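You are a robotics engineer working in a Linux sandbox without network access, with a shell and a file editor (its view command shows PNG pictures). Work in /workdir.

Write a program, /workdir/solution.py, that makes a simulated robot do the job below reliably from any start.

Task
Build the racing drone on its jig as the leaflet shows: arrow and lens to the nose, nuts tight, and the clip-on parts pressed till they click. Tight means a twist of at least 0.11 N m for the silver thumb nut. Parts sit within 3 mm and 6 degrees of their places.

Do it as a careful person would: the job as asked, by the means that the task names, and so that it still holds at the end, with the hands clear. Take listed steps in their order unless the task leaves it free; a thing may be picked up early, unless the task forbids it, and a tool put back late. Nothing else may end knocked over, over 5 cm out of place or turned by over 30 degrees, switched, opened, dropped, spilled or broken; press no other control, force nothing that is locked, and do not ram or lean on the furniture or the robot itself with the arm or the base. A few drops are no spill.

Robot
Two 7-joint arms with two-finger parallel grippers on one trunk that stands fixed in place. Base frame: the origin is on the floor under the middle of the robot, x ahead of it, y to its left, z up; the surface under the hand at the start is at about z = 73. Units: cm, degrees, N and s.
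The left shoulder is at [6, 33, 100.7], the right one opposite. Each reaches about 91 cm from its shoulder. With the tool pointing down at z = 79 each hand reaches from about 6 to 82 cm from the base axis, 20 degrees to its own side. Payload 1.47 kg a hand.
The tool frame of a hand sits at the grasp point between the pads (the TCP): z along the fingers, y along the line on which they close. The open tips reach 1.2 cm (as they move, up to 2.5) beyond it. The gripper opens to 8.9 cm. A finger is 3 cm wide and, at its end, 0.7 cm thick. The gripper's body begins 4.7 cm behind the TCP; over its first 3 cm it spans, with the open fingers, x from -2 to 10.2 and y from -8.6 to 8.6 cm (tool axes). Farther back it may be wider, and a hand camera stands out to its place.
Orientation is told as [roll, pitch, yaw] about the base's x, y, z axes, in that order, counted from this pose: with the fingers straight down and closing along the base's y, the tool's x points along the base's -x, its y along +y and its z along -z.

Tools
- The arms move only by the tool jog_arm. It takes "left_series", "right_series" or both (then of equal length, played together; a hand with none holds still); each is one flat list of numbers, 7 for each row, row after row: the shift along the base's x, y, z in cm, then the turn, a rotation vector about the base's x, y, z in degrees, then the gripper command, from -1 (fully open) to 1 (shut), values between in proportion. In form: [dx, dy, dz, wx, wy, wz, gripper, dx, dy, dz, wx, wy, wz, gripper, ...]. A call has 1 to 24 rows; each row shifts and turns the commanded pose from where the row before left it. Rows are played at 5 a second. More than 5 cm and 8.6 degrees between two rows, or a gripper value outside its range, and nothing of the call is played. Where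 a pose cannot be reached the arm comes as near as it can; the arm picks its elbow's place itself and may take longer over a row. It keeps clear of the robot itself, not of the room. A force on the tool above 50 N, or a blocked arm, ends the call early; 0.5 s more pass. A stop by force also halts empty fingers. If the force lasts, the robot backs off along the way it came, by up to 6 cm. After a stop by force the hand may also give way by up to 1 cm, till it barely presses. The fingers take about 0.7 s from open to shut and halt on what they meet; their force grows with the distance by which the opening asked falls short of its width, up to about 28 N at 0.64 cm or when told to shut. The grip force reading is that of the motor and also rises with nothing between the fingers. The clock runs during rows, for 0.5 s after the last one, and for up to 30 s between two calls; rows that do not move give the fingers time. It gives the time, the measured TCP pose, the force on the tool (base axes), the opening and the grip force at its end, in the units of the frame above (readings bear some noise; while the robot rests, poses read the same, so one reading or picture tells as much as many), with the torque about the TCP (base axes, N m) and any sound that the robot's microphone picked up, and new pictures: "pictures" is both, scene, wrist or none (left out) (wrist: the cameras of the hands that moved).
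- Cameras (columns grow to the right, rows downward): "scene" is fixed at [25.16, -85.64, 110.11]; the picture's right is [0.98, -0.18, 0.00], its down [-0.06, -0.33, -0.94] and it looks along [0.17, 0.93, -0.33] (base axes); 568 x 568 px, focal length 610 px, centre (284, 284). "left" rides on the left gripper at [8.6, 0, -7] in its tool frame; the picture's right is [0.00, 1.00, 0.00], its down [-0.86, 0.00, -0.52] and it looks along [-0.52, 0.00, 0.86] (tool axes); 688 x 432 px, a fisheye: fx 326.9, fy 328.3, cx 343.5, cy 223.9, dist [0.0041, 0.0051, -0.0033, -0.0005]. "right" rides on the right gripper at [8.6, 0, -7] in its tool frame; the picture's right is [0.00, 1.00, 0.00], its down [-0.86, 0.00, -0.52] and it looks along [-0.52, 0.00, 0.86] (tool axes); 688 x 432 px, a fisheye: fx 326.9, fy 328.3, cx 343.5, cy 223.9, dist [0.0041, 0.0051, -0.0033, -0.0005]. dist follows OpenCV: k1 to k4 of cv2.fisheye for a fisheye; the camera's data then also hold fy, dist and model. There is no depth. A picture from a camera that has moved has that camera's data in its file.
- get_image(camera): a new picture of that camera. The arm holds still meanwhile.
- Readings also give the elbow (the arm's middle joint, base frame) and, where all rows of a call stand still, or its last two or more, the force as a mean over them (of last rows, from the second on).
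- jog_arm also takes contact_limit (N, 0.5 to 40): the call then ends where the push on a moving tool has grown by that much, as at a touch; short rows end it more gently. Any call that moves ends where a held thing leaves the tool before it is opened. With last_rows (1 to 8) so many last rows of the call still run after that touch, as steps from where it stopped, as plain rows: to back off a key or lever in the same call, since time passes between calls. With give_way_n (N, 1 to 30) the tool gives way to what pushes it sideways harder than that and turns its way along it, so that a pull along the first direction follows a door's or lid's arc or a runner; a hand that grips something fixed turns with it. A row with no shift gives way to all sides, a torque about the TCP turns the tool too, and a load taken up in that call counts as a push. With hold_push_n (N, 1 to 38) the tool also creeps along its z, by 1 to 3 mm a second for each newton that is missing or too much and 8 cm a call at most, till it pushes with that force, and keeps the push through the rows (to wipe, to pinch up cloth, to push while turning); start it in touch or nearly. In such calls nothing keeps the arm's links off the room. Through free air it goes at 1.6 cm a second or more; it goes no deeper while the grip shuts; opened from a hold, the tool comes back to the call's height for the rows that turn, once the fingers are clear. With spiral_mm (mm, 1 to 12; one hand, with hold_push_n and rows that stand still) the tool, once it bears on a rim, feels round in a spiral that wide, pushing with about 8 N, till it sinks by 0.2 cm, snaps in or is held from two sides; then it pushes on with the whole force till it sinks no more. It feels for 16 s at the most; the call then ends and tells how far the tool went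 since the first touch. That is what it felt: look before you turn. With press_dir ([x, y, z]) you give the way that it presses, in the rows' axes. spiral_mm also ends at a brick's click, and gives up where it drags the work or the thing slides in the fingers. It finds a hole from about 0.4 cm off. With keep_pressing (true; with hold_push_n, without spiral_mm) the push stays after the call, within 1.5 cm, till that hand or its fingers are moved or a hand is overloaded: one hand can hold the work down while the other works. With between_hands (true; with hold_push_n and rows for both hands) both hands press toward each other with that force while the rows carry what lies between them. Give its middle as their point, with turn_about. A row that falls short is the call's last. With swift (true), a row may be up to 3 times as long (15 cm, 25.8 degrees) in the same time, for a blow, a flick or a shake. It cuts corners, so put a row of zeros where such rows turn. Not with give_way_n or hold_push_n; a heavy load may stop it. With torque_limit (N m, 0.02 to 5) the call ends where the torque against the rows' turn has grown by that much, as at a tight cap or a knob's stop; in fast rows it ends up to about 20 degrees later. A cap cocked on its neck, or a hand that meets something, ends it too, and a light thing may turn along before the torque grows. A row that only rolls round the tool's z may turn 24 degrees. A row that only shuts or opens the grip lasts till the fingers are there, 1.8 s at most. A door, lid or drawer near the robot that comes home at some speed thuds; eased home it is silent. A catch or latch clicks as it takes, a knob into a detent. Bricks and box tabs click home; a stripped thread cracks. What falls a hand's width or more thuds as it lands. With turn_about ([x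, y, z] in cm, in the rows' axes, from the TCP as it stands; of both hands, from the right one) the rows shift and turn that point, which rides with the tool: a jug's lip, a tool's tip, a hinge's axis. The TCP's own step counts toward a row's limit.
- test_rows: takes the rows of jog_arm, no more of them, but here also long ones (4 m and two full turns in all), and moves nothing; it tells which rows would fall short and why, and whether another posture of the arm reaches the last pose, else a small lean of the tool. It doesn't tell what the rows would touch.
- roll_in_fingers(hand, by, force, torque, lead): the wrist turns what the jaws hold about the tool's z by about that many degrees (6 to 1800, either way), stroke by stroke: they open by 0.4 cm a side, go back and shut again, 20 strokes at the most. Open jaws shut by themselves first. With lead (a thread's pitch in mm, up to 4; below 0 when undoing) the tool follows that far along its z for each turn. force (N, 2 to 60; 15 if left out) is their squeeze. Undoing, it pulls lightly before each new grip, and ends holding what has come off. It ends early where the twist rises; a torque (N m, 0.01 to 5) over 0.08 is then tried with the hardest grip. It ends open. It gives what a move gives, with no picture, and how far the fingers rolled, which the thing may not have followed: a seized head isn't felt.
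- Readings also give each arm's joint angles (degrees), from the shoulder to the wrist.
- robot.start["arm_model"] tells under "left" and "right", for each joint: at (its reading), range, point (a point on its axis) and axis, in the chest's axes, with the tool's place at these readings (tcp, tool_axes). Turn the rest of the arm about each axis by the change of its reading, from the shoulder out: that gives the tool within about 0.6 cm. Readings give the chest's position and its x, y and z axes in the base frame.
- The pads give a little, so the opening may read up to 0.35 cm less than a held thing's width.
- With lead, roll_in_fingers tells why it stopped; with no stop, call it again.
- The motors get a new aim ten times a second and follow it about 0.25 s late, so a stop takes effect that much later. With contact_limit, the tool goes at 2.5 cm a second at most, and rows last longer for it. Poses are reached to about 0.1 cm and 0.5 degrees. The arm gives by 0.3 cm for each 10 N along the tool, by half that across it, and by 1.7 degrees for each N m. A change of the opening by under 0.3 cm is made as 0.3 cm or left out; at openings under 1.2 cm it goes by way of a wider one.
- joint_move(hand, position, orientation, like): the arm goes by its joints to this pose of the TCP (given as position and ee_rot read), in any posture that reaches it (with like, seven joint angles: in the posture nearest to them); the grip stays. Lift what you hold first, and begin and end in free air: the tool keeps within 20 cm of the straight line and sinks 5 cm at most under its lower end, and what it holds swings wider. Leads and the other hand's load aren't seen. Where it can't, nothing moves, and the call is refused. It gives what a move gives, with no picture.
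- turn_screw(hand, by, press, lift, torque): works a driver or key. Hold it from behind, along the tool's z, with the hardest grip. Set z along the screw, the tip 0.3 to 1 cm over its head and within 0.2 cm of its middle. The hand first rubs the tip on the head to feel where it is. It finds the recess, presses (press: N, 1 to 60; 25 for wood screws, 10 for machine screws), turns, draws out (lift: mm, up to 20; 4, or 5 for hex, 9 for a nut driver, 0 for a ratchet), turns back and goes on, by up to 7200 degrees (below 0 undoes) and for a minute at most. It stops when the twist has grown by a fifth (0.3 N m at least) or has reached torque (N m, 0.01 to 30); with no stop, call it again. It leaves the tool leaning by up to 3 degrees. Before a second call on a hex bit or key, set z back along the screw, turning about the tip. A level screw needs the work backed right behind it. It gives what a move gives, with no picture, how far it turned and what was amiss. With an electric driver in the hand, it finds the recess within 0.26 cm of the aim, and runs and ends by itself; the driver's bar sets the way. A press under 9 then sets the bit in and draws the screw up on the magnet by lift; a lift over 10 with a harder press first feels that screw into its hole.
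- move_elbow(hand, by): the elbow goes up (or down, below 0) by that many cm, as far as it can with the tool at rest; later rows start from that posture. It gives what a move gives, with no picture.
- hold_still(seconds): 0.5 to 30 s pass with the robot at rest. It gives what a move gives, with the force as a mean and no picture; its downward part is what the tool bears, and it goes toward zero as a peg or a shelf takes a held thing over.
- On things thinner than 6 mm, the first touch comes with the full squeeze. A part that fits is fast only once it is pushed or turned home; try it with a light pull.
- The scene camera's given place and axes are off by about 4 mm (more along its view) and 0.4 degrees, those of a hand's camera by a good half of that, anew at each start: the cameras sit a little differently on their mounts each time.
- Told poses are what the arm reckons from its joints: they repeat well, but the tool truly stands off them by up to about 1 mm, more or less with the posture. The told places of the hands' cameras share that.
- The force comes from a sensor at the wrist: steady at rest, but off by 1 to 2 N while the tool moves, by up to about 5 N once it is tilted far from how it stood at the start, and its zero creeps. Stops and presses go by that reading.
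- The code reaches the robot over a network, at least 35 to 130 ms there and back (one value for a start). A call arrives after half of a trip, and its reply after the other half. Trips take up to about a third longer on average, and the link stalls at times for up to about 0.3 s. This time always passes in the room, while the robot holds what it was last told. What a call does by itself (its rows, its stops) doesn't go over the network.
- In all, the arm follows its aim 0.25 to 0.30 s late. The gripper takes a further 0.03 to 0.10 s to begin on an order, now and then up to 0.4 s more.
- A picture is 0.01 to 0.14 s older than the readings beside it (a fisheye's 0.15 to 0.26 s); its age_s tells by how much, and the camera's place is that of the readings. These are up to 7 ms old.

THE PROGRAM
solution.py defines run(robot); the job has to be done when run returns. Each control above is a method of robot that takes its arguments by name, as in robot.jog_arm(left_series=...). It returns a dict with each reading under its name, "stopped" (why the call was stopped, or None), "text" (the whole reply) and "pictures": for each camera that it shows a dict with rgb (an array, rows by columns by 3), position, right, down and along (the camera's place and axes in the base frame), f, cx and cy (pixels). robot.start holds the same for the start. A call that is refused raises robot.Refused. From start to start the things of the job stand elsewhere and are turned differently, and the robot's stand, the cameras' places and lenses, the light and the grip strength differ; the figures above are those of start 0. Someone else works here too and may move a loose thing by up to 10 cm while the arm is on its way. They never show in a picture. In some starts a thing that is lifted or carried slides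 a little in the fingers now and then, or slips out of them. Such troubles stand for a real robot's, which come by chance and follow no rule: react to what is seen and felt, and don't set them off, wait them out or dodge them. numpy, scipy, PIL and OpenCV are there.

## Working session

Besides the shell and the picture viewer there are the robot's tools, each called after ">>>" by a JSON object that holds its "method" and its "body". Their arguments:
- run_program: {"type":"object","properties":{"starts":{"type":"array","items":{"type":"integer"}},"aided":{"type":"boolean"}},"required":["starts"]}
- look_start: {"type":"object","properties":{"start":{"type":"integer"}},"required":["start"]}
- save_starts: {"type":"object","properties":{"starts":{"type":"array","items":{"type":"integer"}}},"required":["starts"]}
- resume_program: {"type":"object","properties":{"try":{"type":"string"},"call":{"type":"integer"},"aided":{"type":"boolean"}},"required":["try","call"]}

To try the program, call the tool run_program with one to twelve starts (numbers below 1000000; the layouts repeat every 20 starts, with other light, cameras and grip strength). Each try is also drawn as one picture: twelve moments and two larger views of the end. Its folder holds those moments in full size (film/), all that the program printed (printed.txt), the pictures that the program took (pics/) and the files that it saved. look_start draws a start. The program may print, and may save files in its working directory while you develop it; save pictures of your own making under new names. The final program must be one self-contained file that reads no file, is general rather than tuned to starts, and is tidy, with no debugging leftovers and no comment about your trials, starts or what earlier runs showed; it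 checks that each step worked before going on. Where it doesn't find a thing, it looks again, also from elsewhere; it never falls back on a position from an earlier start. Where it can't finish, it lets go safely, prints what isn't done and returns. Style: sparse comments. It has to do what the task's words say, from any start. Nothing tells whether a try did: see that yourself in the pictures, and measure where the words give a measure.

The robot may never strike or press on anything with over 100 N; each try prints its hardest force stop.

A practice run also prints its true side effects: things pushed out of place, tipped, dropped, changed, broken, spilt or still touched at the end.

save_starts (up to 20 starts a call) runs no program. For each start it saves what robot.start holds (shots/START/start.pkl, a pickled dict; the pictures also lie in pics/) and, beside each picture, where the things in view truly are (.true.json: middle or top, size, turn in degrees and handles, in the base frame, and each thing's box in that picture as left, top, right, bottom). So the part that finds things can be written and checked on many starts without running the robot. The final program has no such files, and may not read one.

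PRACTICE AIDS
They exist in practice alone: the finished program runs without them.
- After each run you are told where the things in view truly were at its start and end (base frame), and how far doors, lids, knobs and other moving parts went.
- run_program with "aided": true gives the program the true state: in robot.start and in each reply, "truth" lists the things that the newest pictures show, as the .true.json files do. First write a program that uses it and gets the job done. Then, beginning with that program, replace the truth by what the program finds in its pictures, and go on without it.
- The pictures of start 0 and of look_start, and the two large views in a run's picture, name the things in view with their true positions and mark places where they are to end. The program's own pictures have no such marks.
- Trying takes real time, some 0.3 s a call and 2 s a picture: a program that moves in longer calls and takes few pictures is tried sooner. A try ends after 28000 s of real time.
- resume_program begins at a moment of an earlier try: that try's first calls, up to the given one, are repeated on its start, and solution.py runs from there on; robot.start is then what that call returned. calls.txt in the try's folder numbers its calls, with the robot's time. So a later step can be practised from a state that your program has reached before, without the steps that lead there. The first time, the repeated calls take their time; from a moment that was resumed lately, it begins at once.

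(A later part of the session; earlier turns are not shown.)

```bash
cd /workdir; n=$(grep -n "STATE s14" runs/043_start115/log.txt | cut -d: -f1); tail -n +$n runs/043_start115/log.txt | grep -B3 -E "^# (TROUBLE|grip)" | head -24 | cut -c1-200;  tail -n +$n runs/043_start115/log.txt | grep -E "^# (step|spot|fetch)" | head -8 | cut -c1-140; echo; n=$(grep -n "STATE s14" runs/043_start108/log.txt | cut -d: -f1); tail -n +$n runs/043_start108/log.txt | grep -E "^# (step|spot|grip|TROUBLE|survey|fetch|load)|left the tool|heard" | head -26 | cut -c1-175
```

```text
# spot battery score 0.78 sup 0.75 [70.89 21.01 73.02] 3.8
386 left jog_arm {'left_series': 5, 'contact_limit': 8} -> [70.87 20.96 79.63] [   0.1   -0.1 -176. ] F[-1.4  0.   0.5] M[ 0.02 -0.22  0.01] gap 3.89 
387 left jog_arm {'left_series': 6, 'contact_limit': 3} -> [70.89 21.01 78.54] [   0.1   -0.1 -176. ] F[-1.6  0.   1.1] M[ 0.02 -0.21  0.  ] gap 3.89 stopped in row 5 (left hand): TOUCH
# TROUBLE the fingers met something
--
# spot battery score 0.79 sup 0.97 [70.87 21.02 73.02] 3.9 battery:0.97/0.79 1:0.40/0.64 2:0.72/0.80
412 left jog_arm {'left_series': 5, 'contact_limit': 8} -> [70.88 21.03 79.69] [  -0.1    0.  -175.9] F[-1.7 -0.2  0.7] M[ 0.05 -0.26  0.01] gap 3.85 
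413 left jog_arm {'left_series': 6, 'contact_limit': 3} -> [70.82 21.04 76.99] [   0.     0.  -175.9] F[-1.5 -0.1  1.3] M[ 0.02 -0.23  0.02] gap 3.85 stopped in row 6 (left hand): TOUCH
# TROUBLE the fingers met something
--
# spot battery score 0.82 sup 1.08 [70.89 20.97 73.02] 4.1 battery:1.08/0.82 1:0.39/0.61 2:0.83/0.82
438 left jog_arm {'left_series': 5, 'contact_limit': 8} -> [70.53 20.91 79.88] [   0.1    9.9 -175.8] F[-1.4  0.   0.4] M[ 0.02 -0.2   0.01] gap 3.89 
439 left jog_arm {'left_series': 6, 'contact_limit': 3} -> [70.55 20.89 78.52] [   0.2    9.9 -175.8] F[-1.4  0.4  1.1] M[-0.02 -0.19  0.01] gap 3.89 stopped in row 5 (left hand): TOUCH
# TROUBLE the fingers met something
--
465 left jog_arm {'left_series': 6, 'contact_limit': 3} -> [70.47 20.99 77.16] [   0.    10.  -176.9] F[-1.6  0.3 -0.1] M[-0.02 -0.25  0.01] gap 3.89 
466 left jog_arm {'left_series': 2} -> [70.49 20.99 77.19] [   0.    10.  -176.9] F[-1.5  0.3  0. ] M[-0.01 -0.22  0.01] gap 3.89 
467 left jog_arm {'left_series': 2} -> [70.49 20.98 77.2 ] [   0.1   10.  -176.9] F[-1.5  0.3  0.2] M[-0.04 -0.26  0.01] gap 2.88 
# grip gap 2.88 [-0.02  0.02  0.01  0.    0.    0.05]
--
485 right jog_arm {'right_series': 8, 'contact_limit': 3} -> [ 56.8  -33.08  76.31] [  0.1  -0.2 147.9] F[-0.1 -0.4 -1.4] M[0.07 0.01 0.  ] gap 2.38 
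486 right jog_arm {'right_series': 2} -> [ 56.8  -33.08  76.32] [  0.1  -0.2 147.9] F[-0.1 -0.5 -1.2] M[0.07 0.01 0.  ] gap 2.38 
487 right jog_arm {'right_series': 2} -> [ 56.8  -33.08  76.32] [  0.1  -0.2 147.9] F[ 0.1 -0.6 -1.5] M[0.09 0.04 0.  ] gap 1.33 
# grip gap 1.33 [-0.02 -0.01 -0.02 -0.2  -0.1   0.05]
# step battery left 0
# spot battery score 0.78 sup 0.75 [70.89 21.01 73.02] 3.8
# step battery left 0
# spot battery score 0.79 sup 0.97 [70.87 21.02 73.02] 3.9 battery:0.97/0.79 1:0.40/0.64 2:0.72/0.80
# step battery left 10
# spot battery score 0.82 sup 1.08 [70.89 20.97 73.02] 4.1 battery:1.08/0.82 1:0.39/0.61 2:0.83/0.82
# step battery left 10
# spot battery score 0.83 sup 1.06 [70.9  21.04 73.02] 3.2 battery:1.06/0.83 1:0.41/0.56 2:0.81/0.79

# step battery right 0
# spot battery score 0.81 sup 0.69 [28.08  6.58 73.01] 3.8
# grip gap 2.89 [ 0.   -0.02 -0.03  0.1  -0.1  -0.27]
# load sup 0.47 [-0.2  -0.01 -0.02 -0.11 -0.18 -0.02] sup 0.66 [-0.34 -0.02  0.05 -0.07  0.13 -0.32]
# load sup 0.68 [ 0.2   0.   -0.01  0.03  0.07 -0.17] sup 0.73 [ 0.22  0.   -0.04  0.04  0.25 -0.25]
# TROUBLE the battery has slid in the fingers
# step battery left 0
# spot battery score 0.81 sup 0.99 [28.08  6.58 73.01] 3.9 battery:0.99/0.81 1:0.34/0.76 2:0.74/0.80
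# grip gap 2.89 [-0.07  0.01 -0.04  0.    0.   -0.11]
# load sup 0.51 [-0.19  0.02 -0.02 -0.02 -0.28  0.36] sup 0.66 [-0.3   0.01  0.04  0.25 -0.06  0.16]
# load sup 0.75 [ 0.19  0.   -0.02  0.03 -0.18 -0.08] sup 0.76 [ 0.22  0.01 -0.06  0.03 -0.08 -0.17]
# TROUBLE the battery has slid in the fingers
441 left jog_arm {'left_series': 16, 'contact_limit': 4} -> [28.12  6.56 78.63] [  -0.3   -0.1 -176.3] F[ 0.2 -0.5  0.3] M[ 0.07  0.   -0.01] gap 0.00 stopped in row 6 (left h
# spot battery score 0.56 sup 1.11 [28.32  5.02 73.02] 6.0 battery:1.11/0.56 1:0.23/0.81 2:0.86/0.55
# survey 5 of 5 8
# step battery right 0
# spot battery score 0.82 sup 1.00 [28.31  4.99 73.01] 5.9 battery:1.00/0.82 1:0.32/0.76 2:0.76/0.82
# grip gap 2.89 [-0.05  0.03  0.03 -0.1   0.    0.  ]
# load sup 0.43 [-0.15  0.02 -0.01  0.   -0.14 -0.02] sup 0.67 [-0.34  0.02  0.1   0.    0.06  0.03]
# load sup 0.60 [ 0.28 -0.03  0.    0.    0.04 -0.68] sup 0.70 [ 0.38 -0.01 -0.16  0.16  0.1   0.06]
    heard: snap | {'stopped': None, 'clock': 1526.4, 'heard': 'snap'}
# step blue propeller right 0
# spot blue propeller score 1.01 sup 0.82 [ 50.   -21.32  73.  ] 45.8
# grip gap 1.33 [-0.02  0.05 -0.02  0.14  0.04 -0.11]
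# load sup 0.75 [-0.05  0.04  0.02 -0.03 -0.13  0.48] sup 0.78 [-0.07  0.05  0.06 -0.12  0.03  0.34]
# load sup 0.81 [-0.01  0.    0.02 -0.13  0.14 -0.19] sup 0.82 [-0.03  0.    0.04 -0.15  0.2  -0.21]
```

```bash
cd /workdir && wc -l src/*.py && cat src/f_task.py
```

```text
  406 src/a_core.py
  264 src/b_parts.py
  241 src/c_sight.py
  219 src/d_motion.py
  178 src/e_plan.py
  673 src/f_task.py
 1981 total


# ---------------------------------------------------------------- the job

HIGH, CLEAR = 14.0, 9.5
NUT_TORQUE, NUT_PITCH = 0.16, 0.8
SEARCH = [(0, 0), (1, 0), (-1, 0), (0.5, 0.9), (-0.5, -0.9), (-0.5, 0.9), (0.5, -0.9), (2, 0), (-2, 0)]
LOOKOUTS = ([(11, -36), (-13, -36), (-13, -12), (11, -12), (11, 12), (-13, 12), (-13, 36), (11, 36)],
            [(0, 46), (18, 24), (-2, 24), (-20, 24), (-20, 0), (19, 0), (18, -24), (-2, -24), (-20, -24), (0, -46)])


class Bench:
    """The hands and what is known of the table. upset names the parts that may no longer lie as they were laid out."""

    def __init__(self, robot):
        self.readings = dict(robot.start)
        self.hands = [Hand(robot, self.readings, side) for side in ('left', 'right')]
        self.active = None
        self.level = 73.0
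        self.table = self.jig = None
        self.loose, self.built, self.fixed, self.tried, self.upset = [], [], [], [], set()
        self.steps = leaflet_steps()

    # ------------------------------------------------------------ getting about

    def park(self, hand):
        return pose([22, 60 * np.sign(hand.shoulder[1]), self.level + 36], tool(180))

    def use(self, hand):
        if self.active not in (None, hand):
            self.swing(self.active, self.park(self.active))
        self.active = hand

    def height(self, T, bulk):
        return carry(T, bulk)[:, 2].min() - self.level

    def raised(self, T, bulk, height=CLEAR):
        """The pose, or the nearest above it at which all of the bulk is this high over the table."""
        return shifted(T, Z * max(0.0, height - self.height(T, bulk)))

    def leaflet_room(self, T, bulk):
        return 9.0 if self.table is None else self.table.leaflet.clearance(carry(T, bulk)).min()

    def route(self, hand, start, goal, bulk, height=CLEAR):
        """Up, across and down to the goal, round or over the leaflet."""
        up, over = self.raised(start, bulk, height), self.raised(goal, bulk, height)
        back = [shifted(T, -heading(hand.bearing(T)) * max(hand.distance(T) - 40, 0)) for T in (up, over)]
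        high = [self.raised(T, bulk, height + 24) for T in (up, over)]
        for via in ([], back[:1], back[1:], back, high):
            stops = [up] + via + [over]
            across = [self.raised(T, bulk, height) for a, b in zip(stops, stops[1:]) for T in hand.path(a, b)]
            if all(self.leaflet_room(T, bulk) > 2.0 for T in across[:-1]):
                break
        poses = hand.path(start, up) + [up] if up[2, 3] > start[2, 3] + 0.3 else []
        return poses + across + ([over] + hand.path(over, goal) if over[2, 3] > goal[2, 3] + 0.01 else [])

    def travel(self, hand, goal, height=CLEAR):
        if not hand.follow(self.route(hand, hand.aim, goal, hand.bulk(), height), rest=2):
            raise Trouble('the arm was stopped on its way')

    def swing(self, hand, goal):
        """Takes the empty hand to a pose high over the table, by its joints where that way is clear."""
        self.use(hand)
        bulk = hand.bulk()
        if self.height(hand.T, bulk) < HIGH - 0.7:
            hand.go(self.raised(hand.aim, bulk, HIGH))
        first, last = hand.read('joint angles'), hand.posture(goal)
        way = [] if last is None else [hand.forward(q)[0] for q in np.linspace(first, last, 14)]
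        if way and all(self.leaflet_room(T, bulk) > 3 and self.height(T, bulk) > 11 for T in way):
            if hand.jump(goal):
                return
        self.travel(hand, goal, HIGH)

    def look_down(self, hand, spot, height, asides=(0,)):
        """A picture with the spot well in view, clear of the fingers; the camera may stand aside of it."""
        turns = (180, 15), (180, 31), (135, 15), (225, 15), (90, 15), (270, 15)
        for (yaw, pitch), aside in product(turns, asides):
            R = tool(yaw, pitch)
            T = pose(np.r_[spot[:2], self.level + height] - R @ (CAMERA + aside * Y), R)
            if hand.posture(T) is not None and hand.distance(T) > 17 and self.leaflet_room(T, hand.bulk()) > 1:
                self.swing(hand, T)
                return hand.look()
        return None

    def look_aslant(self, spot):
        return self.look_down(self.nearest(spot), spot, 22, (9, -9))

    def nearest(self, spot):
        return min(self.hands, key=lambda hand: norm((hand.shoulder - spot)[:2]))

    # ------------------------------------------------------------ looking

    def screens(self, view, things=(), load=None):
        out = [(fingers(view.gap), view.tcp, 0.12)] + [(t.kind.shape, t.T, 0.08) for t in things]
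        return out + ([(load.kind.shape, view.tcp @ load.T, 0.12)] if load else [])

    def find_jig(self):
        for x, y in ((52, 8), (40, 8), (64, 8), (52, 30), (52, -15)):
            view = self.look_down(self.nearest(np.array([x, y, 0])), (x, y), 42)
            found = sightings([view], self.level, [JIG]) if view else []
            if found and found[0].score > 0.4:
                fit = Fit(JIG.shape, view, found[0].T, [1, 1, 0.02, 0.01, 0.01, 5], flat(0.8, 6), self.screens(view))
                self.jig = Thing(JIG, fit.T)
                return
        raise Trouble('the jig is not to be seen')

    def feel_table(self, hand):
        """The table's height beside the jig, as this arm reckons it."""
        space = self.table.space(self.others(None))
        places = np.dstack([self.table.xy, np.full(space.shape, self.level)])[::4, ::4][space[::4, ::4] > 3]
        hand.order, bulk = 1.5, hand.bulk(1.5)
        tried = []
        for place in sorted(places, key=lambda p: norm(p - self.jig.place) + 0.3 * hand.distance(pose(p))):
            T = self.raised(pose(place, tool(hand.bearing(pose(place)) + 180)), bulk, 0)
            if any(norm(place - p) < 6 for p in tried) or self.room(hand, T, 1.5, self.others(None)) < 1:
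                continue
            self.swing(hand, self.raised(T, bulk, HIGH))
            hand.go(shifted(T, Z * 4.5))
            touched = hand.lower(6, [4, 4.5, 5, 5.5], 3)
            level = self.level + self.height(hand.T, hand.bulk())
            hand.go(self.raised(T, bulk, HIGH))
            tried.append(place)
            if (touched and level < self.level + 0.3) or len(tried) > 2:
                return level
        return self.level

    def calibrate(self, hand):
        """Finds how the camera sits on the hand, from the jig seen from several sides and from its own fingers."""
        jig = pose([*self.jig.place[:2], self.feel_table(hand)], yaw_of(self.jig.T))
        hand.open(WIDEST)
        views = []
        for twist, pitch in ((-135, 0), (-70, 20), (0, 0), (0, 40), (70, 20), (135, 0)):
            R = tool(hand.bearing(jig) + 180 + twist, pitch)
            T = pose(carry(jig, [0, 0, 2]) - R @ (CAMERA + 23 * rot(Y * 10) @ SIGHT), R)
            T = self.raised(T, hand.bulk(), HIGH)
            if hand.reaches(T) and self.leaflet_room(T, hand.bulk()) > 2:
                self.swing(hand, T)
                views.append(hand.look())
        hand.jig, told = jig, hand.mount
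        for reach in (0.8, 0.2):
            fits = [(v, Fit(JIG.shape, v, hand.jig, [0.5, 0.5, 0.5, 1, 1, 3], flat(reach, 2), self.screens(v)),
                     None, [0.04, 0.06]) for v in views]
            fits += [(v, Fit(fingers(v.gap), v, v.tcp, [0.1] * 3 + [0.3] * 3, flat(0.15, 0), []), v.tcp, [0.07, 0.2])
                     for v in views if reach < 0.5]
            terms = [(v.tcp @ told, inv(v.cam) @ fit.T, known,
                      np.linalg.inv(np.linalg.cholesky(fit.cov + np.diag(np.repeat(noise, 3) ** 2))))
                     for v, fit, known, noise in fits if fit.support > 0.45]

            def misses(x):
                errors = [weight @ offset(nudged(cam, x[:6]) @ seen, nudged(jig, x[6:]) if at is None else at)
                          for cam, seen, at, weight in terms]
                return np.hstack(errors + [x / ([0.3] * 6 + [1, 1, 0.02, 0.03, 0.03, 2])])

            x = least_squares(misses, np.zeros(12), loss='soft_l1', diff_step=1e-4).x
            hand.mount, hand.jig = nudged(told, x[:6]), nudged(jig, x[6:] * [1, 1, 1, 0, 0, 1])
            self.note('cal', hand.side, len(terms), x[:6], hand.jig[:3, 3], jig[2, 3].round(2), np.sqrt(np.mean(misses(x) ** 2)).round(2))

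    def survey(self):
        """Looks over the whole table, and from other places too if that doesn't show all the parts still to go in."""
        wanted = Counter(step.kind.name for step in self.steps if step.part is None)
        kinds = [kind for name in wanted for kind in rests(name)]
        views, found = [], []
        for lookouts in LOOKOUTS:
            height = 34 if views and self.table else 42
            spots = [carry(self.jig.T, (x, y, 0)) for x, y in lookouts]
            new = [view for view in (self.look_down(self.nearest(spot), spot, height) for spot in spots) if view]
            views += new
            found = sorted(found + sightings(new, self.level, kinds), key=lambda t: -t.score)
            table = self.table or Table(views, self.level, self.jig.T)
            if table.leaflet is None:
                continue
            self.table = table
            table.update(views)
            self.loose = table.sort_out(found, wanted, [self.jig] + self.built)
            for thing in self.loose:
                self.refine(thing.view, thing, 0.8)
                self.note('refine', thing, 0)
            for name in self.upset & set(wanted):
                self.find_fallen(name, wanted[name], views)
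            if sum(thing.score > 0.5 for thing in self.loose) == sum(wanted.values()):
                break
        self.note('survey', len(self.loose), 'of', sum(wanted.values()), len(views))
        if self.table is None:
            raise Trouble('the leaflet is not to be seen')

    def find_fallen(self, name, count, views):
        """Looks closely at what may be such a part, however it lies, until all of them are found."""
        doubtful = [t for t in self.loose if t.kind.name == name and t.score < 0.7]
        self.loose = [t for t in self.loose if t not in doubtful]
        missing = count - sum(t.kind.name == name for t in self.loose)
        kinds = [kind for kind in rests(name, True) if kind not in AS_LAID_OUT]
        found = doubtful + sightings(views, self.level, kinds) if missing else []
        for thing in self.table.sort_out(found, {name: 5}, self.others(None)):
            view = missing and self.look_aslant(thing.middle)
            if view and self.spot(view, thing) and self.table.sort_out([thing], {name: 1}, self.others(None)):
                self.loose.append(Thing(thing.kind, thing.T))
                missing -= 1

    def start(self):
        """Finds the jig and the parts, and calibrates both hands."""
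        for hand in self.hands:
            hand.open(WIDEST)
            if not hand.jump(self.park(hand)):
                self.travel(hand, self.park(hand))
        self.find_jig()
        self.survey()
        for hand in self.hands[::-1]:
            self.calibrate(hand)
        self.jig.T = nudged(self.hands[0].jig, offset(self.hands[0].jig, self.hands[1].jig) / 2)
        self.level = self.table.level = self.jig.T[2, 3]
        for thing in self.loose:
            thing.T = shifted(thing.T, Z * (self.level - thing.place[2]))
            self.refine(thing.view, thing, 0.5)
            thing.view = None

    # ------------------------------------------------------------ choosing a grip

    def effort(self, hand, T):
        return max(abs(hand.distance(T) - 46) - 12, 0) / 6 + max(abs(hand.twist(T)) - 100, 0) / 25

    def room(self, hand, T, gap, things):
        """The fingers' clearance at this pose; below 0 if the hand can't get there."""
        bulk = hand.bulk(gap)
        if not (hand.reaches(T) and hand.reaches(self.raised(T, bulk))) or self.leaflet_room(T, bulk) < 1.0:
            return -1.0
        if self.height(T, BODY.corners) < 1.0:
            return -1.0
        tips, body = hand_clearance(T, gap, things)
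        return tips if body > 0.5 else -1.0

    def others(self, thing):
        return [t for t in self.loose + self.fixed + self.built + [self.jig] if t is not thing]

    def pick_cost(self, hand, thing, grip):
        """How awkward it is to take the thing with this grip; None if that can't be done."""
        tries = sum(h is hand and g is grip and norm(place - thing.place) < 2 for h, g, place in self.tried)
        room = self.room(hand, thing.lying @ grip.T, grip.width + 1.0, self.others(thing))
        return None if room < 0.1 or tries > 1 else 4 * max(0.8 - room, 0) + tries

    def overhang(self, thing, T):
        """What it costs that the thing, at this pose, reaches out over parts that are still to be picked up."""
        points = carry(T, thing.kind.shape.cloud)[:, None, :2]
        gaps = [np.linalg.norm(points - t.cloud[:, :2], axis=-1).min() for t in self.loose
                if t is not thing and norm(t.place - T[:3, 3]) < t.kind.radius + thing.kind.radius + 4]
        return 3 * max(0, 3 - min(gaps, default=3))

    def has_room(self, hand, grip, step, T):
        """Whether the hand can be at this pose to put the step's part in."""
        key = hand, grip, T.tobytes()
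        if key not in step.roomy:
            step.roomy[key] = self.room(hand, T, grip.width + 0.4, self.built + [self.jig]) > -0.3
        return step.roomy[key]

    def holds(self, thing, direct):
        """The hands and grips that can take the thing, the easiest first."""
        holds = [(self.effort(hand, thing.lying @ grip.T) + grip.cost, hand, grip)
                 for hand in self.hands for grip in GRIPS[thing.kind] if grip.direct or not direct]
        holds = [(cost, self.pick_cost(hand, thing, grip), hand, grip) for cost, hand, grip in holds]
        holds = [(cost + extra, hand, grip, None) for cost, extra, hand, grip in holds if extra is not None]
        return sorted(holds, key=lambda hold: hold[0])

    def choose(self, thing, step):
        """The easiest (cost, hand, grip, goal) that takes the thing straight to its place or rights it, or None."""
        if thing.kind.better:
            return next(iter(self.holds(thing, True)), None)
        base = step.host.part.T if step.host else self.jig.T
        options, overhangs = [], [self.overhang(thing, base @ goal) for goal in step.goals]
        for hand, grip in product(self.hands, (g for g in GRIPS[thing.kind] if g.direct)):
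            pick = thing.lying @ grip.T
            effort, twist = self.effort(hand, pick) + abs(grip.pitch) / 3, hand.twist(pick)
            for goal, overhang in zip(step.goals, overhangs):
                put = base @ goal @ inv(thing.kind.lies) @ grip.T
                cost = effort + self.effort(hand, put) + overhang + abs(twist - hand.twist(put)) / 300
                options.append((cost, hand, grip, goal, put))
< truncated lines 283-379 >
... abs(change[5]) > 15:
            return False
        self.tried.append((hand, grip, thing.place))
        T = thing.lying @ grip.T
        hand.order = gap = min(grip.width + 1.0, WIDEST)
        bulk = hand.bulk(gap)
        loaded = np.vstack([bulk, carry(inv(T), thing.cloud)])
        if not hand.can_follow(hand.path(hand.aim, T) + self.route(hand, T, target, loaded)):
            self.tried.append(self.tried[-1])
            return False
        if not hand.settle(self.raised(T, bulk, max(4.2, thing.cloud[:, 2].max() - self.level + 0.8)), within=0.1):
            raise Trouble('the hand met something')
        floor, rise = shifted(T, -Z * self.height(T, bulk)), 0.0
        if min(hand_clearance(floor, gap, self.others(None))) > 0.05:
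            depth = hand.aim[2, 3] - floor[2, 3]
            hand.lower(depth + 0.45, [depth], 3)
            rise = hand.T[2, 3] - floor[2, 3]
            self.note('touch', hand, rise, offset(floor, hand.T))
            if rise > 0.3:
                raise Trouble('the fingers met something')
        elif hand.lower(hand.aim[2, 3] - T[2, 3], [], 3):
            raise Trouble('the fingers met something')
        hand.go(shifted(T, Z * rise))
        load = Thing(thing.kind, inv(shifted(hand.T, -Z * rise)) @ thing.T)
        slack = 0.5 if thing.kind.better else 0.25
        held = hand.grasp(grip.width, slack)
        self.note('grip', hand, load.T, inv(grip.T) @ thing.kind.lies)
        if not held or self.see_load(hand.look(), load, swing=0) > 2 * slack:
            hand.open(gap)
            raise Trouble(f'the grip on the {thing.kind.name} is amiss')
        self.loose.remove(thing)
        self.table.vacate(thing)
        if thing.kind is CLAMP_ON_BLOCK:
            self.fixed = [Thing(BLOCK, thing.lying)]
        hand.load, hand.width, load.home = load, grip.width, (thing, T)
        return True

    def see_load(self, view, load, margin=0.22, swing=12):
        """Finds how the part sits in the fingers now, having swung by up to this angle; returns by about how many cm
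        that has changed. A large change has to match the picture better than a small one by the margin."""
        middle = pose((0, 0, tip_reach(view.gap) - 0.5))
        shape = Shape().add(load.kind.shape, inv(middle) @ load.T)
        guess, screens = view.tcp @ middle, self.screens(view)
        near = Fit(shape, view, guess, [0.12, 0.1, 0.04, 0.5, 0.6, 1.5], flat(0.3, 1.5), screens)
        wide = Fit(shape, view, guess, [0.6, 0.1, 0.6, 0.7, 0.6 + 0.6 * swing, 1.5], [1, 0, 1, 0, swing, 0], screens)
        self.note('load', near, offset(guess, near.T), wide, offset(guess, wide.T))
        fit = wide if wide.support > near.support + margin else near
        if fit.support < 0.25:
            return 9.0
        load.T = inv(view.tcp) @ fit.T @ inv(middle) @ load.T
        change = offset(guess, fit.T)
        return norm(change[[0, 2]]) + abs(change[4]) / 25

    def put_down(self, hand, thing, T):
        """Sets the load down with the hand at this pose, where it is to lie as this thing."""
        T = self.raised(T, hand.bulk(), 0)
        self.travel(hand, shifted(T, Z * 4))
        hand.lower(4 + min(1, self.height(T, BODY.corners) - 0.6), [4], 4)
        if hand.T[2, 3] > T[2, 3] + 0.9:
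            self.table.bare &= ~self.table.footprint([thing])
            raise Trouble(f"the {thing.kind.name} won't go down on the table")
        self.let_go(hand)
        self.loose.append(thing)

    def let_go(self, hand):
        hand.open(max(hand.gap, hand.width) + 0.6 if hand.order == 0 else hand.gap)
        hand.go(self.raised(hand.aim, hand.bulk(), CLEAR + 1), rest=2)
        hand.open(WIDEST)

    def move(self, thing, kind, step):
        """Lays the thing down elsewhere as this kind; tells whether there was a way to."""
        for _, hand, grip, _ in self.holds(thing, kind is thing.kind.better)[:4]:
            place = self.clearing(hand, thing, grip, kind, step)
            if place:
                self.note('fetch', thing.kind.name, hand.side, grip.pitch, thing.place, place[0].place, kind is thing.kind.better)
                if self.pick(hand, thing, grip, place[1]):
                    self.upset.add(kind.name)
                    self.put_down(hand, *place)
                return True
        return False

    def prepare(self, thing, step):
        """Rights a thing that can't go straight in, or moves it to a better place; tells whether there was a way to."""
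        kinds = [thing.kind.better, thing.kind] if thing.kind.better else [step.kind]
        return any(self.move(thing, kind, step) for kind in kinds)

    # ------------------------------------------------------------ putting a part in

    def see_base(self, hand, view, host):
        """The pose of the jig, or of a host part on it: as this view shows it, and as it should be."""
        jig = Fit(JIG.shape, view, hand.jig, [0.12, 0.12, 0.08, 0.12, 0.12, 0.2], flat(0.2, 0),
                  self.screens(view, self.built, hand.load))
        self.note('jig', jig, offset(hand.jig, jig.T))
        if host is None:
            return jig.T, jig.T
        parts, play = ([host] + [t for t in self.built if t.kind is NUT], 0) if host.kind is DECK else ([host], 5)
        shape = Shape()
        for part in parts:
            shape.add(part.kind.shape, inv(host.T) @ part.T)
        guess = jig.T @ inv(self.jig.T) @ host.T
        fit = Fit(shape, view, guess, [0.06, 0.06, 0.03, 0.3, 0.3, 0.5 + play / 2], flat(0.15, play),
                  self.screens(view, [t for t in self.built if t not in parts], hand.load))
        self.note('host', fit, offset(guess, fit.T))
        return fit.T, guess

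    def insert(self, hand, step, goal):
        """Lowers the held part over its post or into its socket and presses it home; returns its place as seen."""
        entry, name, held = step.entries[0], step.kind.name, hand.load.T
        seat = (hand.jig @ inv(self.jig.T) @ step.host.part.T if step.host else hand.jig) @ goal

        def over(height):
            return seat @ pose((0, 0, height)) @ inv(hand.load.T)

        def left():
            return carry(inv(seat) @ hand.T, hand.load.T[:3, 3])[2]

        hover = entry + max(2.0, norm(split_turn(over(0))[1]) / 6)
        self.travel(hand, over(hover))
        upright = norm(split_turn(over(0))[1]) < 20
        for attempt, (ahead, aside) in enumerate(SEARCH):
            view = hand.look()
            slide = self.see_load(view, hand.load, 0.1 if attempt and step.kind is not NUT else 0.22)
            room = self.room(hand, over(0), hand.width + 0.4, self.built + [self.jig])
            if slide > (0.18 if step.regrips < 2 else 5) or (room < -0.5 and norm(offset(held, hand.load.T)[3:]) > 4):
                step.regrips += 1
                raise Trouble(f'the {name} has slid in the fingers')
            seat = self.see_base(hand, view, step.host and step.host.part)[0] @ goal
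            across = hand.T[:3, 1] * [1, 1, 0]
            hand.settle(shifted(over(entry + 0.5), 0.13 * (ahead * np.cross(across, Z) + aside * across)),
                        hand.load.T[:3, 3])
            self.note('aligned', offset(seat, hand.T @ hand.load.T))
            clicks, start = hand.clicks, left()
            hand.lower(start + 0.45, [start - z for z in step.entries + [step.stop]], 5)
            self.note('lowered', offset(seat, hand.T @ hand.load.T), hand.force)
            on_rim = upright and (step.clips or attempt > 1)
            if step.stop + (0.07 if step.clips else 0.2) < left() < entry + (0.2 if on_rim else -0.08):
                hand.feel_in()
                self.note('felt', offset(seat, hand.T @ hand.load.T), hand.force)
                if left() > step.stop + 0.15:
                    hand.lower(left() + 0.45, [left() - step.stop], 8)
            if step.clips and left() < max(step.stop + 0.15, (step.stop + entry) / 2):
                for force in (15, 24, 33):
                    if hand.clicks == clicks:
                        hand.press(force)
                        self.note('pressed', force, hand.clicks - clicks, offset(seat, hand.T @ hand.load.T), hand.force)
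                hand.press(2)
            if step.clips and hand.clicks > clicks:
                return pose(carry(hand.T, hand.load.T[:3, 3]) - Z * left(), seat[:3, :3])
            if not step.clips and left() < step.stop + 0.2:
                return seat
            hand.go(shifted(hand.aim, Z * (entry + 0.6 - left())))
            hand.go(over(hover), rest=2)
        raise Trouble(f"the {name} won't go on")

    def screw(self, hand, most):
        """Runs the nut down by up to this angle; tells whether it twice wouldn't turn under the twist asked for."""
        hand.load, rolled, stops = None, 0.0, 0
        while stops < 2 and rolled < most - 60:
            reply = hand.call('roll_in_fingers', hand=hand.side, by=60 if stops else min(1800, most - rolled), force=15,
                              torque=NUT_TORQUE, lead=NUT_PITCH)
            hand.aim, hand.order = hand.T, hand.gap
            rolled += max(reply.get('fingers rolled', 0), 30)
            stops = stops + 1 if 'twist' in (reply['stopped'] or '') else 0
        self.note('rolled', rolled)
        return stops == 2

    def straddle(self, hand, T, gap):
        """Brings the open jaws down around a part on the jig."""
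        hand.order = gap
        if not hand.settle(shifted(T, Z * 2.2), within=0.1) or hand.lower(2.2, [], 3):
            raise Trouble('the fingers met something')
        hand.settle(T)

    def straighten(self, arm):
        """Centres a motor between the jaws if its arm has crept aside."""
        holds = [(self.effort(hand, arm.T @ grip.T) + (hand is not self.active), hand, grip)
                 for hand, grip in product(self.hands, MOTOR_GRIPS)
                 if self.room(hand, arm.T @ grip.T, grip.width + 1.8, self.others(arm)) > 0.1]
        if not holds:
            return
        _, hand, grip = min(holds, key=lambda hold: hold[0])
        for _ in range(2):
            self.swing(hand, self.raised(arm.T @ grip.T, hand.bulk(), HIGH))
            seen, straight = self.see_base(hand, hand.look(), arm)
            aside = carry(inv(straight) @ seen, [MOTOR, 0, 0])[1]
            self.note('skew', self.built.index(arm), hand.side, aside.round(2))
            if abs(aside) < 0.15:
                return
            self.straddle(hand, straight @ grip.T, grip.width + 1.8)
            hand.grasp(grip.width)
            self.let_go(hand)

    def tighten(self, step):
        """Tightens a nut that is on its thread. The arms have play until the first is tight, so they are set first."""
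        if not self.is_clamped():
            for arm in self.built[:4]:
                self.straighten(arm)
        hand, T = step.hold
        self.swing(hand, self.raised(T, hand.bulk(), HIGH))
        self.straddle(hand, T, 2.9)
        step.done = self.screw(hand, 4000)
        self.let_go(hand)
        if not step.done:
            raise Trouble("the nut won't get tight")

    def is_clamped(self):
        return any(step.done for step in self.steps if step.kind is NUT)

    def is_in_place(self, hand, kind, seat):
        for turn in (0, 60, -60):
            if turn:
                T = self.raised(pose(seat[:3, 3], rot(Z * turn) @ tool(hand.bearing(seat) + 180)), hand.bulk(), HIGH)
                self.travel(hand, T)
            view = hand.look()
            fit = Fit(kind.shape, view, seat, [0.3, 0.3, 0.2, 1, 1, 3], flat(0.5, 4), self.screens(view, self.built))
            miss = offset(seat, fit.T)
            self.note('check', fit, miss)
            if fit.support > 0.3 and norm(miss[:3]) < 0.4 and abs(miss[5]) < 6:
                return True
        return False

    def install(self, step):
        """Puts one of the step's parts in, or else moves one to a place from which that can be done."""
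        name = step.kind.name
        things = sorted((t for t in self.loose if t.kind.name == name), key=lambda t: norm(t.place - self.jig.place))
        for thing in things:
            choice = not thing.kind.better and self.choose(thing, step)
            if choice:
                break
        else:
            if not any(self.prepare(thing, step) for thing in things):
                raise Trouble(f'no {name} is within reach')
            return
        _, hand, grip, goal = choice
        self.note('step', name, hand.side, grip.pitch)
        target = (step.host.part.T if step.host else self.jig.T) @ goal
        if not self.pick(hand, thing, grip, target @ inv(thing.kind.lies) @ grip.T):
            return
        seat = self.insert(hand, step, goal)
        step.hold = hand, seat @ inv(hand.load.T)
        fast = step.kind is not NUT or self.screw(hand, 4000 if self.is_clamped() else 1900)
        self.let_go(hand)
        if not self.is_in_place(hand, step.kind, seat):
            raise Trouble(f"the {name} doesn't sit as it should")
        step.part, step.done = Thing(step.kind, target), fast
        self.built.append(step.part)

    def set_aside(self, hand):
        """Puts a held part back where it was taken; tells whether it lies there as before."""
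        try:
            if hand.load:
                self.put_down(hand, *hand.load.home)
                return True
        except Trouble as trouble:
            print(trouble)
        if hand.load:
            hand.lower(self.height(hand.T, hand.bulk()) + 1, [], 4)
        self.let_go(hand)
        return False

    def complete(self, step):
        """Does the step; after any trouble it lets go, looks again if need be, and tries anew."""
        self.tried, troubles = [], Counter()
        for _ in range(16):
            try:
                if step.part:
                    self.tighten(step)
                else:
                    self.install(step)
            except Trouble as trouble:
                print(trouble)
                self.note('TROUBLE', trouble)
                troubles[str(trouble)] += 1
                self.upset.add(step.kind.name)
                known = self.set_aside(self.active)
                if troubles[str(trouble)] > 4:
                    break
                if not (known or step.part):
                    self.survey()
            if step.done:
                return
        raise Trouble(f'the {step.kind.name} could not be put in')

    def finish(self):
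        if self.active:
            self.set_aside(self.active)
            self.swing(self.active, self.park(self.active))


def run(robot):
    bench = Bench(robot)
    try:
        bench.start()
        for step in bench.steps:
            bench.complete(step)
    except Trouble as trouble:
        print(trouble)
    try:
        bench.finish()
    except Trouble as trouble:
        print(trouble)
    missing = [step.kind.name for step in bench.steps if not step.done]
    print('Not done: ' + ', '.join(missing) if missing else 'The drone is built.')
```

```bash
cd /workdir && sed -n 280,385p src/f_task.py
```

```text
                extra[hand, grip] = self.pick_cost(hand, thing, grip)
            if extra[hand, grip] is None or (best and cost + extra[hand, grip] >= best[0]):
                continue
            if self.has_room(hand, grip, step, put):
                best = cost + extra[hand, grip], hand, grip, goal
        return best

    def clearing(self, hand, thing, grip, kind, step):
        """Where on the bare table the hand can lay the thing down as this kind, if possible so that it can go in
        from there: the thing as it will lie, and the hand's pose."""
        others, righting = self.others(thing), kind is thing.kind.better
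        space = self.table.space(others)
        places = np.dstack([self.table.xy, np.full(space.shape, self.level)])[::8, ::8][space[::8, ::8] > 2.5]
        middle = kind.lying_shape.cloud.mean(0) * [1, 1, 0]
        held = grip.release if righting else inv(thing.kind.lies) @ grip.T
        bulk = np.vstack([fingers(grip.width).corners, carry(inv(grip.T), thing.kind.lying_shape.corners)])
        costs = [abs(hand.distance(pose(p)) - 46) + 0.6 * norm(p - self.jig.place) for p in places]
        tried = []
        for place in places[np.argsort(costs)]:
            if len(tried) > 25 or any(norm(place - p) < 5 for p in tried):
                continue
            things = [Thing(kind, pose(place, float(yaw)) @ pose(-middle) @ kind.lies) for yaw in range(0, 360, 45)]
            things = [t for t in things if space[tuple(self.table.cells(t.cloud).T)].min() > 1.5
                      and self.leaflet_room(t.T, t.kind.shape.cloud) > 3 and self.table.within(t.cloud[:, :2], 4).all()]
            tried += [place] if things else []
            options = []
            for laid in things:
                T = self.raised(shifted(laid.T @ held, -Z * self.height(laid.T @ held, bulk)), BODY.corners, 1.1)
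                body = carry(T, BODY.cloud)
                beneath = self.table.cells(body[body[:, 2] < self.level + 3])
                if space[tuple(beneath.T)].all() and self.room(hand, T, grip.width + 1.0, others) > 0.5:
                    choice = self.choose(laid, step)
                    if choice or righting:
                        options.append(((choice[0] if choice else 99) + self.effort(hand, T), laid, T))
            if options:
                return min(options, key=lambda o: o[0])[1:]
        return None

    # ------------------------------------------------------------ taking a part

    def spot(self, view, thing, reach=4.0):
        """Updates a loose thing's pose from a close view; tells whether it is still there."""
        upset = thing.kind.name in self.upset
        plan = Plan([view], self.level, thing.place, thing.kind.radius * (1 + upset) + reach + 2, 0.12)
        options = [(0, thing)]
        for kind in rests(thing.kind.name, upset):
            found = [t for yaw in np.arange(0.0, kind.period, 7.5)
                     for t in plan.find(kind, 0.25, [yaw]) if norm(t.middle - thing.middle) < reach]
            for t in found:
                t.score -= 0.05 * norm(t.middle - thing.middle)
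            found = sorted(found, key=lambda t: -t.score)[:36 if upset else 12]
            found = [t for t in found if t.score > 0.6 * found[0].score]
            if kind.better and kind is thing.kind:
                found.append(Thing(kind, thing.T))
            fits = [(self.refine(view, t, 0.8), t) for t in found]
            options += sorted(fits, key=lambda fit: fit[0] + 0.5 * fit[1].score)[-1:]
        support, best = max(options, key=lambda fit: fit[0] + 0.04 * (fit[1].kind is thing.kind))
        self.note('spot', best, support, options)
        if support > 0.4:
            was = yaw_of(thing.lying)
            thing.T = pose(best.place, was + wrap(yaw_of(best.lying) - was, best.kind.period)) @ best.kind.lies
            thing.kind = best.kind
        return support > 0.4

    def refine(self, view, thing, reach):
        """Fits a lying thing's edges to the view; returns the share of them that match."""
        kind = thing.kind
        fit = Fit(kind.lying_shape, view, thing.lying, [reach, reach, 0.03, 0.1, 0.1, 6],
                  flat(reach, 0 if kind.period == 1 else 8), self.screens(view))
        if fit.support > 0.3:
            thing.T = pose(fit.T[:3, 3], yaw_of(fit.T)) @ kind.lies
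        if kind.name not in self.upset:
            return fit.support
        return fit.likeness + (0.25 * lettering(view, thing.T) if kind.name == BATTERY.name else 0)

    def note(self, *args):
        pass

    def pick(self, hand, thing, grip, target):
        """Takes the thing, to carry it to the target; returns False if a close look calls for another plan."""
        planned = Thing(thing.kind, thing.T)
        try:
            self.swing(hand, self.raised(thing.lying @ grip.T, hand.bulk(WIDEST), HIGH))
        except Trouble:
            self.tried += [(hand, grip, thing.place)] * 2
            raise
        if hand.gap < WIDEST - 0.3:
            hand.open(WIDEST)
        if not self.spot(hand.look(), thing):
            raise Trouble(f'the {thing.kind.name} is no longer where it was')
        change = offset(planned.lying, thing.lying)
        if thing.kind is not planned.kind or norm(change[:3]) > 1.0 or abs(change[5]) > 15:
            return False
        self.tried.append((hand, grip, thing.place))
        T = thing.lying @ grip.T
        hand.order = gap = min(grip.width + 1.0, WIDEST)
        bulk = hand.bulk(gap)
        loaded = np.vstack([bulk, carry(inv(T), thing.cloud)])
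        if not hand.can_follow(hand.path(hand.aim, T) + self.route(hand, T, target, loaded)):
            self.tried.append(self.tried[-1])
            return False
        if not hand.settle(self.raised(T, bulk, max(4.2, thing.cloud[:, 2].max() - self.level + 0.8)), within=0.1):
            raise Trouble('the hand met something')
        floor, rise = shifted(T, -Z * self.height(T, bulk)), 0.0
        if min(hand_clearance(floor, gap, self.others(None))) > 0.05:
            depth = hand.aim[2, 3] - floor[2, 3]
```

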